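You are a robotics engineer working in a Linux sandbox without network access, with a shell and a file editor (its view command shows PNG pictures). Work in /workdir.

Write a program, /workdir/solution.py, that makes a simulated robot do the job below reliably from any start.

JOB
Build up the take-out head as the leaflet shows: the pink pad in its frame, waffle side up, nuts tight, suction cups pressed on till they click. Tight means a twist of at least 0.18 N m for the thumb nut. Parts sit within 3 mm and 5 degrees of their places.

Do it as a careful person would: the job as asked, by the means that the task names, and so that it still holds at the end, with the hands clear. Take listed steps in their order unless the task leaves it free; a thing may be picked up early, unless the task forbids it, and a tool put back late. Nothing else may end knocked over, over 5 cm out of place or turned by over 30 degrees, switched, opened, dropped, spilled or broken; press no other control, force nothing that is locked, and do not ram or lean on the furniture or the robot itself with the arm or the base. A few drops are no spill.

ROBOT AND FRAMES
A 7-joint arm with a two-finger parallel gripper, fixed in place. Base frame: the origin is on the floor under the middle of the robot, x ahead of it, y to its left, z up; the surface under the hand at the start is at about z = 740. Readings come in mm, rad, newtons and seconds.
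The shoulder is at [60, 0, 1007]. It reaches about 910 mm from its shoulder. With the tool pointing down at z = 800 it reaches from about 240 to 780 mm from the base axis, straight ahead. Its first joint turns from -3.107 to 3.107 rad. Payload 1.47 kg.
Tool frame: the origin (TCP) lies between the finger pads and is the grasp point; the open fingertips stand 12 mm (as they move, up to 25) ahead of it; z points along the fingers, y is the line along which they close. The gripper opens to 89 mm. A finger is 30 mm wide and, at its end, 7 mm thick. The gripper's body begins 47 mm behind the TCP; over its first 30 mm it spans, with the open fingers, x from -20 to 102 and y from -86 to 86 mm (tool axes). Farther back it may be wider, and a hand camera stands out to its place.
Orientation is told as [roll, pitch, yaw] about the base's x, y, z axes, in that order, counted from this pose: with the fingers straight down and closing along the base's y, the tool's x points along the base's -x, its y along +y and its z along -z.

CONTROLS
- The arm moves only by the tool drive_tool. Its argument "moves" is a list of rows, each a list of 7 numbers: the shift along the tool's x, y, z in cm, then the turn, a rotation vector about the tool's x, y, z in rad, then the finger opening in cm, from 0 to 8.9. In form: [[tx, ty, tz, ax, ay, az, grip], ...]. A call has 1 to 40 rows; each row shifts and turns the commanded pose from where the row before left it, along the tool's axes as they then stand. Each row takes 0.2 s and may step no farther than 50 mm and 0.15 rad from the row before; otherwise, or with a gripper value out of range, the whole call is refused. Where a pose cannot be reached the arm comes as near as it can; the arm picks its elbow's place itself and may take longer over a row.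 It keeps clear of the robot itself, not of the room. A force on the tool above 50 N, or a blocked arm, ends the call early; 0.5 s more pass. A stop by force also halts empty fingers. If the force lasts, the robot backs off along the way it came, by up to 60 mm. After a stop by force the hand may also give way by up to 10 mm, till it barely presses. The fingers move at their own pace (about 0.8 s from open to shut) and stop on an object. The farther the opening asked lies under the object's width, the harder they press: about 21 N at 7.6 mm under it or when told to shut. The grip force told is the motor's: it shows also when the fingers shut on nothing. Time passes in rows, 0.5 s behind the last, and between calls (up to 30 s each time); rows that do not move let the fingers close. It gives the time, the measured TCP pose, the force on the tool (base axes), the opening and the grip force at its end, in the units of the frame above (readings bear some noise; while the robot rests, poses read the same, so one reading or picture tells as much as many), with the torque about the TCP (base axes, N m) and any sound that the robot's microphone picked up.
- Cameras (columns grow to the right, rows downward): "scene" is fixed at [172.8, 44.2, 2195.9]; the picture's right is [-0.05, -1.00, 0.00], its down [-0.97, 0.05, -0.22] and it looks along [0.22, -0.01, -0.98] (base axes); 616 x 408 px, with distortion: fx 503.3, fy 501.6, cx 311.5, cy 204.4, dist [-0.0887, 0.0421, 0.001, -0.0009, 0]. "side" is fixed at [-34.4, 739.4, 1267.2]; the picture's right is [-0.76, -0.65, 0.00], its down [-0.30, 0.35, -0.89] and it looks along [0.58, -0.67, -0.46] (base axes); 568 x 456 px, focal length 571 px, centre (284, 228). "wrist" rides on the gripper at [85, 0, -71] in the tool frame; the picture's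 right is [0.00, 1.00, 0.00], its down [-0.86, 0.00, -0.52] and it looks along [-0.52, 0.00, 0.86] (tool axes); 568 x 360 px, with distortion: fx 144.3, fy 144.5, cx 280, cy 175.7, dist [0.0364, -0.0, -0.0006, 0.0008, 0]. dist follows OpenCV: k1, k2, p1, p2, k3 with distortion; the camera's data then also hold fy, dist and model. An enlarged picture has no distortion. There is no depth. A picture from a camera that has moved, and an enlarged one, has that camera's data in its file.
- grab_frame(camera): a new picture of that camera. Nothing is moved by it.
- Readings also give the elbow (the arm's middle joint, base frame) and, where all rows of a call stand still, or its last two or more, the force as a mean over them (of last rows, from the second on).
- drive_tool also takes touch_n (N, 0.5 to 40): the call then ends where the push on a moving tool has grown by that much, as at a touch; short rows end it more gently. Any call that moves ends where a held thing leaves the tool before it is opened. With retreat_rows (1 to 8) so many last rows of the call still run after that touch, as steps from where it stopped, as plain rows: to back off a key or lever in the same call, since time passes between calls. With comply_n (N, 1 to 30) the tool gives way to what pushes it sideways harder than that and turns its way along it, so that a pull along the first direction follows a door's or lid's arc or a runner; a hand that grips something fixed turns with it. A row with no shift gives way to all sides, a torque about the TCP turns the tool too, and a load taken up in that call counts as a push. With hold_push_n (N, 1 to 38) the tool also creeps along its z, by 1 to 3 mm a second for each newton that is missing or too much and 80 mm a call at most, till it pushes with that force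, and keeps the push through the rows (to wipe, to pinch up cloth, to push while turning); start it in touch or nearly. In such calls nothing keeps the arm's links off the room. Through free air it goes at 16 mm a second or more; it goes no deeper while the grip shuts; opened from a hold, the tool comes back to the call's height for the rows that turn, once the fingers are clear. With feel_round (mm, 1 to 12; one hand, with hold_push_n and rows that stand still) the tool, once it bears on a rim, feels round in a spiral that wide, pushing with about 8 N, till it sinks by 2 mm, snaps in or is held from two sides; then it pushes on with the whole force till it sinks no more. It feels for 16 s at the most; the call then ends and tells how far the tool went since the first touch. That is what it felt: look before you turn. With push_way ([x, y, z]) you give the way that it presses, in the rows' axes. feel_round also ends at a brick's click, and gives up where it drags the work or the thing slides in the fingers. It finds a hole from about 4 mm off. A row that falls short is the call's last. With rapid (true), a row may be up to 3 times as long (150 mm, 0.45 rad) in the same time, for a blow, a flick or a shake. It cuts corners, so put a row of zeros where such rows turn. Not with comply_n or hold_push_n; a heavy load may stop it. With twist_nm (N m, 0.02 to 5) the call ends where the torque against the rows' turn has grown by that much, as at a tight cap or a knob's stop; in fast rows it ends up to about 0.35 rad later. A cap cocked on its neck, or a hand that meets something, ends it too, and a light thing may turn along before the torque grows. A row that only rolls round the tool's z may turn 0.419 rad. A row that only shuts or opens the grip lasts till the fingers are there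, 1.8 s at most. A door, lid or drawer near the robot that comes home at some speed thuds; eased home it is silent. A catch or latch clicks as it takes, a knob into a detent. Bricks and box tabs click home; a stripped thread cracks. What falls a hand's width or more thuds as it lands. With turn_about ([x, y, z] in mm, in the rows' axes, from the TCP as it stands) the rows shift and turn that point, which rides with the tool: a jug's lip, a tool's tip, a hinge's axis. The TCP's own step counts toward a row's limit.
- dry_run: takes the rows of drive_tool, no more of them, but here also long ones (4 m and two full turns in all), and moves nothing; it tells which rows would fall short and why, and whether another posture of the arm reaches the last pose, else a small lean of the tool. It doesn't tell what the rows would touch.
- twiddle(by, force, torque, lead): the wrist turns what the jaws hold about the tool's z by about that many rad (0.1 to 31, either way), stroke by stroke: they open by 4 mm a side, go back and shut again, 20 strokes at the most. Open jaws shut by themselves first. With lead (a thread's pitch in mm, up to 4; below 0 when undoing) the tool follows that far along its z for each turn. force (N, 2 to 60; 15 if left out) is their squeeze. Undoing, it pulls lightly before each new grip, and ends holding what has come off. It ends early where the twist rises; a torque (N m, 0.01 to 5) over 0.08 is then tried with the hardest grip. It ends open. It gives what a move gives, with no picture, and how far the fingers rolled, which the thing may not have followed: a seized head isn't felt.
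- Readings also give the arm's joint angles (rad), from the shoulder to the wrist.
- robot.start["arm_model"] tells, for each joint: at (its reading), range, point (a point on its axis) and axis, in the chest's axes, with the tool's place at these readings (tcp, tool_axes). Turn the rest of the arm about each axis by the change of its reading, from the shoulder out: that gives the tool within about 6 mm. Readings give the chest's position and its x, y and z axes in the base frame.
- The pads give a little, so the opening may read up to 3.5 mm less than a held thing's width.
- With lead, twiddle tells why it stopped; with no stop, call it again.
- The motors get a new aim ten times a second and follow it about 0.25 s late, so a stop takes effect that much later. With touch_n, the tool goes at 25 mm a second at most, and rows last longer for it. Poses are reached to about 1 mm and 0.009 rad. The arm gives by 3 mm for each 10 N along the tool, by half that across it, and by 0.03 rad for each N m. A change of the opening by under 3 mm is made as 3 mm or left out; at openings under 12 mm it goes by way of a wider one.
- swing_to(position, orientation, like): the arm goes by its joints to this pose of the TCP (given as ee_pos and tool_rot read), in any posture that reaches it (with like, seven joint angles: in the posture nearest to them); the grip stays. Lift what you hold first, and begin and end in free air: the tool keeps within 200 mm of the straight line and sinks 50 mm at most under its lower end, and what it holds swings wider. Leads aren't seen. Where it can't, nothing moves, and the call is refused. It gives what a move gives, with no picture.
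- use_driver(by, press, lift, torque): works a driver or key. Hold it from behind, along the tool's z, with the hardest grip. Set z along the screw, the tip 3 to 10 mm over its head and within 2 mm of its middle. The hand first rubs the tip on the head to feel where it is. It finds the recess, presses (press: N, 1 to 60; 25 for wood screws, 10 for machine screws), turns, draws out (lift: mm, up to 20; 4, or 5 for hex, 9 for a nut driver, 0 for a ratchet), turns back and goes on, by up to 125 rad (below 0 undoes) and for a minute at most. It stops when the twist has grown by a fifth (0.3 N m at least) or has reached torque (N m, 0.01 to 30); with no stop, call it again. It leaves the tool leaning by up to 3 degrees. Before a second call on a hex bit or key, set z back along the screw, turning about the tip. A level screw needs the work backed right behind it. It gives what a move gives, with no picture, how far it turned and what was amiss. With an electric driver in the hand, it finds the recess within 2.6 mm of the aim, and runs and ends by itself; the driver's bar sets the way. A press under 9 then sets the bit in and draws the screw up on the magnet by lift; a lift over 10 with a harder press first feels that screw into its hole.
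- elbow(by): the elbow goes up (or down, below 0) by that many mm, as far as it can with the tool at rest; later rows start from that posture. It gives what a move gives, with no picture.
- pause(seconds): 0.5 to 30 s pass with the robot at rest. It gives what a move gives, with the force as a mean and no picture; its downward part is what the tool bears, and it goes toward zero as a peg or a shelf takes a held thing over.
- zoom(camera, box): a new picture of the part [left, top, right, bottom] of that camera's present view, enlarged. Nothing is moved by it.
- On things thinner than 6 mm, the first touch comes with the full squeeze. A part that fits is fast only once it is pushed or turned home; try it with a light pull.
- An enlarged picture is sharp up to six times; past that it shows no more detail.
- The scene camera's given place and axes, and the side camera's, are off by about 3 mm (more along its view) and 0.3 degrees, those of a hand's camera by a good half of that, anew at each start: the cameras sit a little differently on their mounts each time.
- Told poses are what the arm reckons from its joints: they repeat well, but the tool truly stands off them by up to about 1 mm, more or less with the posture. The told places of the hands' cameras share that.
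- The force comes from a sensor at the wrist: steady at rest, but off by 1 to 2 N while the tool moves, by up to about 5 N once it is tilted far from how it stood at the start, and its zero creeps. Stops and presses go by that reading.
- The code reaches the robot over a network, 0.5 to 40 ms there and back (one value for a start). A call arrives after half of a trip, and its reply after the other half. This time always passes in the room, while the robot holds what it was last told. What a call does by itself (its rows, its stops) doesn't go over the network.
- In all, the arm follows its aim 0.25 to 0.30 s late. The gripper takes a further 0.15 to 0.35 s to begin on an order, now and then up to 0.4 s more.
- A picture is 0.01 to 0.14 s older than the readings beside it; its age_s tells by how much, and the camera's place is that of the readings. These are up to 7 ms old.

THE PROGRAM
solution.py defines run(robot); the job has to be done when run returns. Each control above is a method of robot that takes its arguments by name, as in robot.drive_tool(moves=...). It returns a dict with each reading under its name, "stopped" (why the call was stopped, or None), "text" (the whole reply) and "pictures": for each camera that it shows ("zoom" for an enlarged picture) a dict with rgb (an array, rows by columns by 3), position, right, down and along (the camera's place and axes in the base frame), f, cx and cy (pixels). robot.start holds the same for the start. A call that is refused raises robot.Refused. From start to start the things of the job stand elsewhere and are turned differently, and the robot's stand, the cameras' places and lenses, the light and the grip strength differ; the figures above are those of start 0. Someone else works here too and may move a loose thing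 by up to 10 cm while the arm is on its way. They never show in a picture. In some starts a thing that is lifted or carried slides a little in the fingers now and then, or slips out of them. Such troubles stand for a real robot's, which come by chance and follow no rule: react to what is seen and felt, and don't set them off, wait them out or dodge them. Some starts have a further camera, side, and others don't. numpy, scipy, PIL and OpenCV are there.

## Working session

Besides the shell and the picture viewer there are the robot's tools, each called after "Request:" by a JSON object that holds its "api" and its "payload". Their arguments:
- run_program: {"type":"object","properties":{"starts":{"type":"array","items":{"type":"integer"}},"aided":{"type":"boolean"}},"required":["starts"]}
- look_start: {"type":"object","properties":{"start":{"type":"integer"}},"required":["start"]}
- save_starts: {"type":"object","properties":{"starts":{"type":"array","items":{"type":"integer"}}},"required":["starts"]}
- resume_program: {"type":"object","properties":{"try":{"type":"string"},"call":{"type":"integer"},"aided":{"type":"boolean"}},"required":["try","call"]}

Start 0 reads:
time: 0.0
ee_pos: [410.2, 234.3, 1078.2]
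tool_rot: [-0.003, 0.0, 0.0]
contact_force: [0.0, 0.0, 0.0]
moment: [0.0, 0.0, 0.0]
finger_gap: 88.7
gripper_force: 0.0
joint angles: [0.827, -0.197, -0.211, 1.929, -0.044, 1.408, -2.513]
elbow: [63.0, -13.1, 1304.0]
chest position: [0.2, -0.2, 1007.2]
chest axes: [[1.0, -0.0002, 0.0], [0.0002, 1.0, 0.0], [0.0, 0.0, 1.0]]
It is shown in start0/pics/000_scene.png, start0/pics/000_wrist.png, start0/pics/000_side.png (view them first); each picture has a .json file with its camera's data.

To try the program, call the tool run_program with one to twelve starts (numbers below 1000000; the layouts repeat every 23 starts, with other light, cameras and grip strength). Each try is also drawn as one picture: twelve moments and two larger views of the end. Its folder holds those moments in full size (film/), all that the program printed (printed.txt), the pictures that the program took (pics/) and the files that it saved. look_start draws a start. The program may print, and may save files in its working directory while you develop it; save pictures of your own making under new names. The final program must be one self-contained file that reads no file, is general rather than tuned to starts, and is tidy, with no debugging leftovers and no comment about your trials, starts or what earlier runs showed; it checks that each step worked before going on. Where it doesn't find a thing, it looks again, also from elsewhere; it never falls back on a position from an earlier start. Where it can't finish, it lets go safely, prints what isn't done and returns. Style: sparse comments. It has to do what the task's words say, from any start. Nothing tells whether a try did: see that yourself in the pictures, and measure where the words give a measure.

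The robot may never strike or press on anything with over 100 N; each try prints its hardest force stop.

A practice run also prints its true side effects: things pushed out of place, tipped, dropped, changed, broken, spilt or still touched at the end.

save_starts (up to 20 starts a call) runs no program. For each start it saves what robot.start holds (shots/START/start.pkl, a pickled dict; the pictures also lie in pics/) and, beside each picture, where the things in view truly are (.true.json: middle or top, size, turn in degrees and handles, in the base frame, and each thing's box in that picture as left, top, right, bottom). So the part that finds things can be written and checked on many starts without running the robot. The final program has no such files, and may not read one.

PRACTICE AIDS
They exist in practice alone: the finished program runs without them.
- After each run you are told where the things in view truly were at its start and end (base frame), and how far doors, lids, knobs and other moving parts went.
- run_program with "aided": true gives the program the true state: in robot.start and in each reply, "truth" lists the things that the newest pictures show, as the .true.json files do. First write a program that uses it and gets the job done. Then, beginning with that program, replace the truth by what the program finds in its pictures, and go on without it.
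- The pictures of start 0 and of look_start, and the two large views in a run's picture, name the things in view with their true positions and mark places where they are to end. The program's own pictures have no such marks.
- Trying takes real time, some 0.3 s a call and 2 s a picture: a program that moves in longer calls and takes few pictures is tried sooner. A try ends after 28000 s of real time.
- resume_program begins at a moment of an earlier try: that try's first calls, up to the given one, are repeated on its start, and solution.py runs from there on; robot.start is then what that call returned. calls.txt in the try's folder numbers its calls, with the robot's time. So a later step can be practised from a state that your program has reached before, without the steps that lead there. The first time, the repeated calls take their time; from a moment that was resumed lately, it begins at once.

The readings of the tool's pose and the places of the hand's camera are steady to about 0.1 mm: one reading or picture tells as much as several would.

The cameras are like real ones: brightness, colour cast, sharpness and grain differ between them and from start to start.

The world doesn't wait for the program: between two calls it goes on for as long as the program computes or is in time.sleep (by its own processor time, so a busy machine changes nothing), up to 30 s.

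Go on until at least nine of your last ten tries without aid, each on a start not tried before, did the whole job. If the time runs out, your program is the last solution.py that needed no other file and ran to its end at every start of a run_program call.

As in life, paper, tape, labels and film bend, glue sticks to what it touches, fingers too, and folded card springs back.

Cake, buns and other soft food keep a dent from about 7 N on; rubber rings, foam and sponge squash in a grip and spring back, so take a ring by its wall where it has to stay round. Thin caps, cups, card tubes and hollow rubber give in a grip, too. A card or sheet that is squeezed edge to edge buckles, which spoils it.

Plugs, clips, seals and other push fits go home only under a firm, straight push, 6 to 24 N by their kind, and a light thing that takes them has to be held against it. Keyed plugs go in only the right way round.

```bash
cd /workdir; ls -laR . | head -50; cat start0/pics/*.json; nproc; free -g; python3 -c "import cv2, scipy, numpy; print(cv2.__version__, scipy.__version__, numpy.__version__)"; pip list 2>/dev/null
```

```text
.:
total 16
drwxr-xr-x  4 agent agent 4096 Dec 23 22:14 .
drwxr-xr-x 22 root  root  4096 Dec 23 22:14 ..
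drwxr-xr-x  2 agent agent 4096 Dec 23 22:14 pics
drwxr-xr-x  3 agent agent 4096 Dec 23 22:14 start0

./pics:
total 8
drwxr-xr-x 2 agent agent 4096 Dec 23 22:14 .
drwxr-xr-x 4 agent agent 4096 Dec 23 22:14 ..

./start0:
total 12
drwxr-xr-x 3 agent agent 4096 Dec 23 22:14 .
drwxr-xr-x 4 agent agent 4096 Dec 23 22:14 ..
drwxr-xr-x 2 agent agent 4096 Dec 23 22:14 pics

./start0/pics:
total 1044
drwxr-xr-x 2 agent agent   4096 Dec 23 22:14 .
drwxr-xr-x 3 agent agent   4096 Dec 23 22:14 ..
-rw-r--r-- 1 agent agent    274 Jan  1  1970 000_scene.json
-rw-r--r-- 1 agent agent 321164 Jan  1  1970 000_scene.png
-rw-r--r-- 1 agent agent    195 Jan  1  1970 000_side.json
-rw-r--r-- 1 agent agent 437436 Jan  1  1970 000_side.png
-rw-r--r-- 1 agent agent    269 Jan  1  1970 000_wrist.json
-rw-r--r-- 1 agent agent 286520 Jan  1  1970 000_wrist.png
{"position": [172.8, 44.2, 2195.9], "right": [-0.0534, -0.9986, 0.0], "down": [-0.9744, 0.0521, -0.2188], "along": [0.2185, -0.0117, -0.9758], "f": 503.3, "cx": 311.5, "cy": 204.4, "fy": 501.6, "dist": [-0.0887, 0.0421, 0.001, -0.0009, 0], "model": "radial", "age_s": 0.031}{"position": [-34.4, 739.4, 1267.2], "right": [-0.7582, -0.652, 0.0], "down": [-0.3017, 0.3508, -0.8865], "along": [0.578, -0.6722, -0.4627], "f": 570.8, "cx": 284.0, "cy": 228.0, "age_s": 0.025}{"position": [325.9, 235.8, 1148.2], "right": [0.0011, 1.0, -0.003], "down": [0.8565, 0.0006, 0.5161], "along": [0.5161, -0.0031, -0.8565], "f": 144.3, "cx": 280.0, "cy": 175.7, "fy": 144.5, "dist": [0.0364, -0.0, -0.0006, 0.0008, 0], "model": "radial", "age_s": 0.032}2
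               total        used        free      shared  buff/cache   available
Mem:               3           0           3           0           0           3
Swap:              0           0           0
4.12.0 1.16.1 2.3.5
```

View /workdir/start0/pics/000_scene.png

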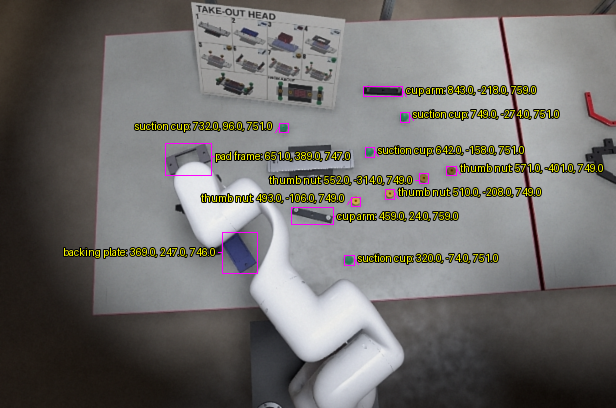

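View /workdir/start0/pics/000_wrist.png

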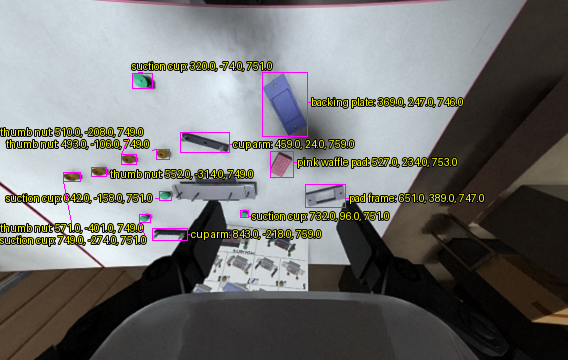

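View /workdir/start0/pics/000_side.png

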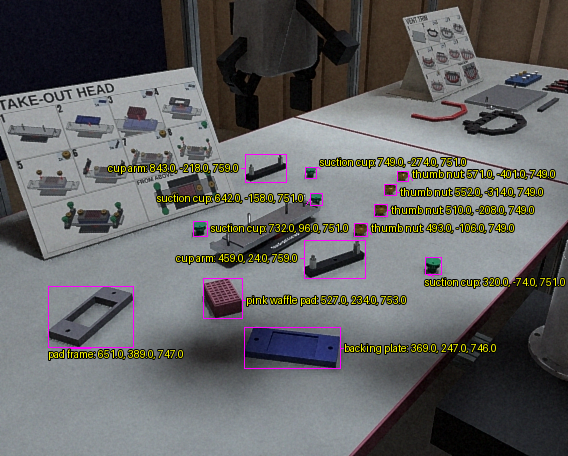

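Request:
{"api": "save_starts", "payload": {"starts": [0,1,2,3,4,5,6,7,8,9,10,11]}}

```text
shots/0: start.pkl, pics/000_scene.true.json, pics/000_wrist.true.json, pics/000_side.true.json
shots/1: start.pkl, pics/000_scene.true.json, pics/000_wrist.true.json, pics/000_side.true.json
shots/2: start.pkl, pics/000_scene.true.json, pics/000_wrist.true.json, pics/000_side.true.json
shots/3: start.pkl, pics/000_scene.true.json, pics/000_wrist.true.json, pics/000_side.true.json
shots/4: start.pkl, pics/000_scene.true.json, pics/000_wrist.true.json, pics/000_side.true.json
shots/5: start.pkl, pics/000_scene.true.json, pics/000_wrist.true.json, pics/000_side.true.json
shots/6: start.pkl, pics/000_scene.true.json, pics/000_wrist.true.json, pics/000_side.true.json
shots/7: start.pkl, pics/000_scene.true.json, pics/000_wrist.true.json, pics/000_side.true.json
shots/8: start.pkl, pics/000_scene.true.json, pics/000_wrist.true.json, pics/000_side.true.json
shots/9: start.pkl, pics/000_scene.true.json, pics/000_wrist.true.json, pics/000_side.true.json
shots/10: start.pkl, pics/000_scene.true.json, pics/000_wrist.true.json, pics/000_side.true.json
shots/11: start.pkl, pics/000_scene.true.json, pics/000_wrist.true.json, pics/000_side.true.json
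```

```bash
cd /workdir; cat > solution.py <<'EOF'
import numpy as np, pickle
from PIL import Image
def run(robot):
    s = robot.start
    for k,v in s.items():
        if k!='pictures': print(k, v)
    r = robot.zoom(camera='scene', box=[185,0,355,115])
    print(r['text'])
    print({k:v for k,v in r['pictures']['zoom'].items() if k!='rgb'}, r['pictures']['zoom']['rgb'].shape)
    r = robot.zoom(camera='side', box=[0,60,240,265])
    r = robot.zoom(camera='side', box=[0,90,120,190])
    r = robot.zoom(camera='side', box=[100,70,220,170])
    r = robot.zoom(camera='side', box=[10,160,130,260])
    r = robot.zoom(camera='side', box=[120,130,240,230])
    r = robot.zoom(camera='side', box=[200,180,330,280])
    r = robot.zoom(camera='side', box=[295,200,445,290])
    r = robot.zoom(camera='side', box=[190,270,350,380])
    r = robot.zoom(camera='side', box=[40,270,150,360])
    r = robot.zoom(camera='scene', box=[260,125,362,193])
EOF
```

```text
(no output)
```

Request:
{"api": "run_program", "payload": {"starts": [0], "aided": true}}

```text
start 0: the program ran to its end; ended at 0 s after 11 calls; force stops 0; side effects: none; picture: runs/002_start0/film.png
truly, at the start (base frame, mm): backing plate middle [369.0, 247.0, 746.0], turned 30.0 degrees; pink waffle pad middle [527.0, 234.0, 753.0], turned -27.0 degrees; pad frame middle [651.0, 389.0, 747.0], turned 108.0 degrees; cup arm middle [459.0, 24.0, 759.0], turned 163.0 degrees; cup arm middle [843.0, -218.0, 759.0], turned 175.0 degrees; thumb nut middle [552.0, -314.0, 749.0], turned 105.0 degrees; suction cup middle [732.0, 96.0, 751.0], turned 1.0 degrees; thumb nut middle [493.0, -106.0, 749.0], turned -20.0 degrees; suction cup middle [642.0, -158.0, 751.0], turned -175.0 degrees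; thumb nut middle [510.0, -208.0, 749.0], turned 112.0 degrees; suction cup middle [320.0, -74.0, 751.0], turned -172.0 degrees; thumb nut middle [571.0, -401.0, 749.0], turned 73.0 degrees; suction cup middle [749.0, -274.0, 751.0], turned 73.0 degrees
truly, at the end (base frame, mm): backing plate middle [369.0, 247.0, 746.0], turned 30.0 degrees; pink waffle pad middle [527.0, 234.0, 753.0], turned -27.0 degrees; pad frame middle [651.0, 389.0, 747.0], turned 108.0 degrees; cup arm middle [459.0, 24.0, 759.0], turned 163.0 degrees; cup arm middle [843.0, -218.0, 759.0], turned 175.0 degrees; thumb nut middle [552.0, -314.0, 749.0], turned 105.0 degrees; suction cup middle [732.0, 96.0, 751.0], turned 1.0 degrees; thumb nut middle [493.0, -106.0, 749.0], turned -20.0 degrees; suction cup middle [642.0, -158.0, 751.0], turned -175.0 degrees; thumb nut middle [510.0, -208.0, 749.0], turned 112.0 degrees; suction cup middle [320.0, -74.0, 751.0], turned -172.0 degrees; thumb nut middle [571.0, -401.0, 749.0], turned 73.0 degrees; suction cup middle [749.0, -274.0, 751.0], turned 73.0 degrees
': 0, 'foot_top_z': [740.0, 754.0]}, {'name': 'cup arm', 'centre': [459.0, 24.0, 759.0], 'size': [20.0, 120.0, 38.0], 'yaw': 163.0, 'tilt': 0, 'foot_top_z': [740.0, 778.0]}, {'name': 'cup arm', 'centre': [843.0, -218.0, 759.0], 'size': [20.0, 120.0, 38.0], 'yaw': 175.0, 'tilt': 0, 'foot_top_z': [740.0, 778.0]}, {'name': 'thumb nut', 'centre': [552.0, -314.0, 749.0], 'size': [26.0, 26.0, 19.0], 'yaw': 105.0, 'tilt': 0, 'foot_top_z': [740.0, 759.0]}, {'name': 'suction cup', 'centre': [732.0, 96.0, 751.0], 'size': [27.0, 27.0, 22.0], 'yaw': 1.0, 'tilt': 0, 'foot_top_z': [740.0, 761.0]}, {'name': 'thumb nut', 'centre': [493.0, -106.0, 749.0], 'size': [26.0, 26.0, 19.0], 'yaw': -20.0,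 'tilt': 0, 'foot_top_z': [740.0, 759.0]}, {'name': 'suction cup', 'centre': [642.0, -158.0, 751.0], 'size': [27.0, 27.0, 22.0], 'yaw': -175.0, 'tilt': 0, 'foot_top_z': [740.0, 761.0]}, {'name': 'thumb nut', 'centre': [510.0, -208.0, 749.0], 'size': [26.0, 26.0, 19.0], 'yaw': 112.0, 'tilt': 0, 'foot_top_z': [740.0, 759.0]}, {'name': 'suction cup', 'centre': [320.0, -74.0, 751.0], 'size': [27.0, 27.0, 22.0], 'yaw': -172.0, 'tilt': 0, 'foot_top_z': [740.0, 761.0]}, {'name': 'thumb nut', 'centre': [571.0, -401.0, 749.0], 'size': [26.0, 26.0, 19.0], 'yaw': 73.0, 'tilt': 0, 'foot_top_z': [740.0, 759.0]}, {'name': 'suction cup', 'centre': [749.0, -274.0, 751.0], 'size': [27.0, 27.0, 22.0], 'yaw': 73.0, 'tilt': 0, 'foot_top_z': [740.0, 761.0]}]
arm_model {'at': [0.82798, -0.19809, -0.21136, 1.92807, -0.04416, 1.40883, -2.51293], 'range': [[-3.05433, 3.05433], [-2.02458, 2.05949], [-3.05433, 3.05433], [-0.05236, 3.15905], [-3.05433, 3.05433], [-1.65806, 3.10669], [-3.05433, 3.05433]], 'point': [[60.0, 0.0, 0.0], [60.0, 0.0, 0.0], [21.0, -42.5, 287.3], [63.2, -12.8, 297.4], [348.8, 190.4, 318.1], [348.8, 190.4, 318.1], [410.3, 234.8, 221.0]], 'axis': [[0.0, 0.0, 1.0], [-0.7366, 0.6763, 0.0], [-0.1331, -0.1449, 0.9804], [-0.5812, 0.8127, 0.0413], [0.7987, 0.5794, -0.1626], [-0.5875, 0.8092, -0.0023], [0.0002, -0.0027, -1.0]], 'slides': [False, False, False, False, False, False, False], 'tcp': [410.3, 234.4, 71.2], 'tool_axes': [[-1.0, 0.0007, -0.0002], [0.0007, 1.0, -0.0027], [0.0002, -0.0027, -1.0]]}
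3.44 times; it has an f, cx and cy of its own
{'position': array([ 172.8,   44.2, 2195.9]), 'right': array([-0.0534, -0.9986,  0.    ]), 'down': array([-0.9744,  0.0521, -0.2188]), 'along': array([ 0.2185, -0.0117, -0.9758]), 'f': 1733.6, 'cx': 453.6, 'cy': 720.6, 'age_s': 0.038} (411, 616, 3)
```

```bash
cd /workdir; ls -R runs | head -60; cat runs/002_start0/printed.txt | head -c 5000; echo; cat shots/0/pics/000_side.true.json; cat runs/002_start0/calls.txt
```

```text
runs:
002_start0

runs/002_start0:
calls.txt
film
film.png
pics
printed.txt
solution.py

runs/002_start0/film:
00_0s.png
01_0s.png
02_0s.png
03_0s.png
04_0s.png
05_0s.png
06_0s.png
07_0s.png
08_0s.png
09_0s.png
10_0s.png
11_0s.png

runs/002_start0/pics:
000_scene.json
000_scene.png
000_side.json
000_side.png
000_wrist.json
000_wrist.png
001_zoom.json
001_zoom.png
002_zoom.json
002_zoom.png
003_zoom.json
003_zoom.png
004_zoom.json
004_zoom.png
005_zoom.json
005_zoom.png
006_zoom.json
006_zoom.png
007_zoom.json
007_zoom.png
008_zoom.json
008_zoom.png
009_zoom.json
009_zoom.png
010_zoom.json
010_zoom.png
011_zoom.json
011_zoom.png
stopped None
text time: 0.0
ee_pos: [410.2, 234.3, 1078.2]
tool_rot: [-0.003, 0.0, 0.0]
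contact_force: [0.0, 0.0, 0.0]
moment: [0.0, 0.0, 0.0]
finger_gap: 88.7
gripper_force: 0.0
joint angles: [0.827, -0.197, -0.211, 1.929, -0.044, 1.408, -2.513]
elbow: [63.0, -13.1, 1304.0]
chest position: [0.2, -0.2, 1007.2]
chest axes: [[1.0, -0.0002, 0.0], [0.0002, 1.0, 0.0], [0.0, 0.0, 1.0]]
time 0.0
ee_pos [410.2, 234.3, 1078.2]
tool_rot [-0.003, 0.0, 0.0]
contact_force [0.0, 0.0, 0.0]
moment [0.0, 0.0, 0.0]
finger_gap 88.7
gripper_force 0.0
joint angles [0.827, -0.197, -0.211, 1.929, -0.044, 1.408, -2.513]
elbow [63.0, -13.1, 1304.0]
chest position [0.2, -0.2, 1007.2]
chest axes [[1.0, -0.0002, 0.0], [0.0002, 1.0, 0.0], [0.0, 0.0, 1.0]]
truth [{'name': 'backing plate', 'centre': [369.0, 247.0, 746.0], 'size': [128.0, 56.0, 12.0], 'yaw': 30.0, 'tilt': 0, 'foot_top_z': [740.0, 752.0]}, {'name': 'pink waffle pad', 'centre': [527.0, 234.0, 753.0], 'size': [66.0, 44.0, 26.0], 'yaw': -27.0, 'tilt': 0, 'foot_top_z': [740.0, 766.0]}, {'name': 'pad frame', 'centre': [651.0, 389.0, 747.0], 'size': [128.0, 56.0, 14.0], 'yaw': 108.0, 'tilt': 0, 'foot_top_z': [740.0, 754.0]}, {'name': 'cup arm', 'centre': [459.0, 24.0, 759.0], 'size': [20.0, 120.0, 38.0], 'yaw': 163.0, 'tilt': 0, 'foot_top_z': [740.0, 778.0]}, {'name': 'cup arm', 'centre': [843.0, -218.0, 759.0], 'size': [20.0, 120.0, 38.0], 'yaw': 175.0, 'tilt': 0, 'foot_top_z': [740.0, 778.0]}, {'name': 'thumb nut', 'centre': [552.0, -314.0, 749.0], 'size': [26.0, 26.0, 19.0], 'yaw': 105.0, 'tilt': 0, 'foot_top_z': [740.0, 759.0]}, {'name': 'suction cup', 'centre': [732.0, 96.0, 751.0], 'size': [27.0, 27.0, 22.0], 'yaw': 1.0, 'tilt': 0, 'foot_top_z': [740.0, 761.0]}, {'name': 'thumb nut', 'centre': [493.0, -106.0, 749.0], 'size': [26.0, 26.0, 19.0], 'yaw': -20.0, 'tilt': 0, 'foot_top_z': [740.0, 759.0]}, {'name': 'suction cup',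 'centre': [642.0, -158.0, 751.0], 'size': [27.0, 27.0, 22.0], 'yaw': -175.0, 'tilt': 0, 'foot_top_z': [740.0, 761.0]}, {'name': 'thumb nut', 'centre': [510.0, -208.0, 749.0], 'size': [26.0, 26.0, 19.0], 'yaw': 112.0, 'tilt': 0, 'foot_top_z': [740.0, 759.0]}, {'name': 'suction cup', 'centre': [320.0, -74.0, 751.0], 'size': [27.0, 27.0, 22.0], 'yaw': -172.0, 'tilt': 0, 'foot_top_z': [740.0, 761.0]}, {'name': 'thumb nut', 'centre': [571.0, -401.0, 749.0], 'size': [26.0, 26.0, 19.0], 'yaw': 73.0, 'tilt': 0, 'foot_top_z': [740.0, 759.0]}, {'name': 'suction cup', 'centre': [749.0, -274.0, 751.0], 'size': [27.0, 27.0, 22.0], 'yaw': 73.0, 'tilt': 0, 'foot_top_z': [740.0, 761.0]}]
arm_model {'at': [0.82798, -0.19809, -0.21136, 1.92807, -0.04416, 1.40883, -2.51293], 'range': [[-3.05433, 3.05433], [-2.02458, 2.05949], [-3.05433, 3.05433], [-0.05236, 3.15905], [-3.05433, 3.05433], [-1.65806, 3.10669], [-3.05433, 3.05433]], 'point': [[60.0, 0.0, 0.0], [60.0, 0.0, 0.0], [21.0, -42.5, 287.3], [63.2, -12.8, 297.4], [348.8, 190.4, 318.1], [348.8, 190.4, 318.1], [410.3, 234.8, 221.0]], 'axis': [[0.0, 0.0, 1.0], [-0.7366, 0.6763, 0.0], [-0.1331, -0.1449, 0.9804], [-0.5812, 0.8127, 0.0413], [0.7987, 0.5794, -0.1626], [-0.5875, 0.8092, -0.0023], [0.0002, -0.0027, -1.0]], 'slides': [False, False, False, False, False, False, False], 'tcp': [410.3, 234.4, 71.2], 'tool_axes': [[-1.0, 0.0007, -0.0002], [0.0007, 1.0, -0.0027], [0.0002, -0.0027, -1.0]]}
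3.44 times; it has an f, cx and cy of its own
{'position': array([ 172.8,   44.2, 2195.9]), 'right': array([-0.0534, -0.9986,  0.    ]), 'down': array([-0.9744,  0.0521, -0.2188]), 'along': array([ 0.2185, -0.0117, -0.9758]), 'f': 1733.6, 'cx': 453.6, 'cy': 720.6, 'age_s': 0.038} (411, 616, 3)

{"time_s": 0.0, "things": [{"name": "backing plate", "centre": [369.0, 247.0, 746.0], "size": [128.0, 56.0, 12.0], "yaw": 30.0, "tilt": 0, "foot_top_z": [740.0, 752.0], "box": [244, 327, 340, 368]}, {"name": "pink waffle pad", "centre": [527.0, 234.0, 753.0], "size": [66.0, 44.0, 26.0], "yaw": -27.0, "tilt": 0, "foot_top_z": [740.0, 766.0], "box": [203, 278, 242, 318]}, {"name": "pad frame", "centre": [651.0, 389.0, 747.0], "size": [128.0, 56.0, 14.0], "yaw": 108.0, "tilt": 0, "foot_top_z": [740.0, 754.0], "box": [48, 286, 133, 347]}, {"name": "cup arm", "centre": [459.0, 24.0, 759.0], "size": [20.0, 120.0, 38.0], "yaw": 163.0, "tilt": 0, "foot_top_z": [740.0, 778.0], "box": [304, 240, 365, 278]}, {"name": "cup arm", "centre": [843.0, -218.0, 759.0], "size": [20.0, 120.0, 38.0], "yaw": 175.0, "tilt": 0, "foot_top_z": [740.0, 778.0], "box": [245, 154, 286, 182]}, {"name": "thumb nut", "centre": [552.0, -314.0, 749.0], "size": [26.0, 26.0, 19.0], "yaw": 105.0, "tilt": 0, "foot_top_z": [740.0, 759.0], "box": [384, 184, 396, 195]}, {"name": "suction cup", "centre": [732.0, 96.0, 751.0], "size": [27.0, 27.0, 22.0], "yaw": 1.0, "tilt": 0, "foot_top_z": [740.0, 761.0], "box": [193, 221, 207, 236]}, {"name": "thumb nut", "centre": [493.0, -106.0, 749.0], "size": [26.0, 26.0, 19.0], "yaw": -20.0, "tilt": 0, "foot_top_z": [740.0, 759.0], "box": [354, 223, 367, 236]}, {"name": "suction cup", "centre": [642.0, -158.0, 751.0], "size": [27.0, 27.0, 22.0], "yaw": -175.0, "tilt": 0, "foot_top_z":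 [740.0, 761.0], "box": [310, 193, 322, 205]}, {"name": "thumb nut", "centre": [510.0, -208.0, 749.0], "size": [26.0, 26.0, 19.0], "yaw": 112.0, "tilt": 0, "foot_top_z": [740.0, 759.0], "box": [374, 204, 387, 216]}, {"name": "suction cup", "centre": [320.0, -74.0, 751.0], "size": [27.0, 27.0, 22.0], "yaw": -172.0, "tilt": 0, "foot_top_z": [740.0, 761.0], "box": [425, 257, 441, 274]}, {"name": "thumb nut", "centre": [571.0, -401.0, 749.0], "size": [26.0, 26.0, 19.0], "yaw": 73.0, "tilt": 0, "foot_top_z": [740.0, 759.0], "box": [397, 171, 408, 181]}, {"name": "suction cup", "centre": [749.0, -274.0, 751.0], "size": [27.0, 27.0, 22.0], "yaw": 73.0, "tilt": 0, "foot_top_z": [740.0, 761.0], "box": [305, 167, 316, 178]}]}1 0.0 s zoom
2 0.1 s zoom
3 0.1 s zoom
4 0.1 s zoom
5 0.2 s zoom
6 0.2 s zoom
7 0.2 s zoom
8 0.2 s zoom
9 0.3 s zoom
10 0.3 s zoom
11 0.3 s zoom
```

View /workdir/runs/002_start0/pics/001_zoom.png

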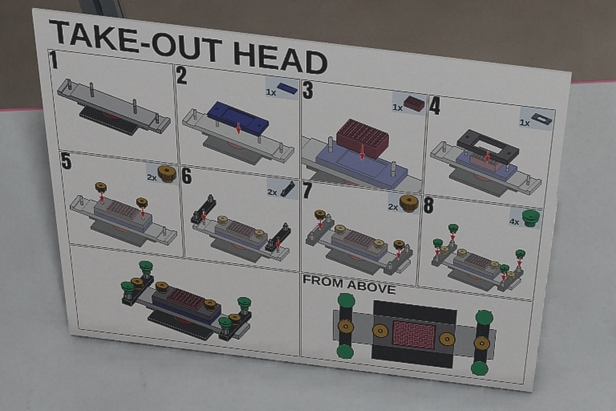

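View /workdir/runs/002_start0/pics/002_zoom.png

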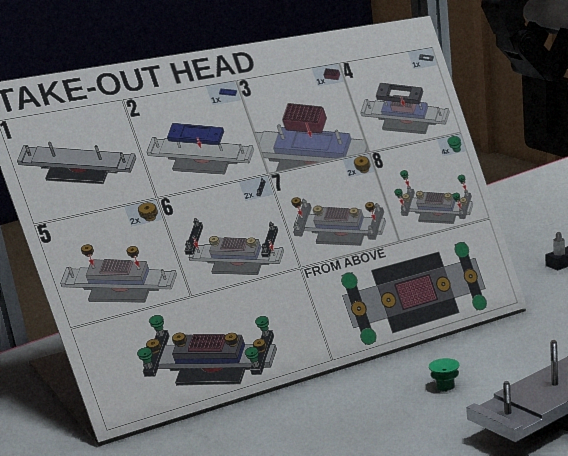

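```bash
cd /workdir; mkdir -p tmp; cat > mont.py <<'EOF'
import sys
from PIL import Image
def mont(files, out, cols=2, scale=1.0):
    ims=[Image.open(f).convert('RGB') if isinstance(f,str) else Image.fromarray(f) for f in files]
    ims=[i.resize((int(i.width*scale),int(i.height*scale)),Image.LANCZOS) if scale!=1 else i for i in ims]
    w=max(i.width for i in ims); h=max(i.height for i in ims)
    rows=(len(ims)+cols-1)//cols
    M=Image.new('RGB',(w*cols,h*rows))
    for k,i in enumerate(ims): M.paste(i,((k%cols)*w,(k//cols)*h))
    M.save(out)
if __name__=='__main__':
    mont(sys.argv[4:],sys.argv[1],int(sys.argv[2]),float(sys.argv[3]))
EOF
P=runs/002_start0/pics; python3 mont.py tmp/a.png 2 1 $P/00{3,4,5,6}_zoom.png; python3 mont.py tmp/b.png 2 1 $P/0{07,08,09,10,11}_zoom.png
```

```text
(no output)
```

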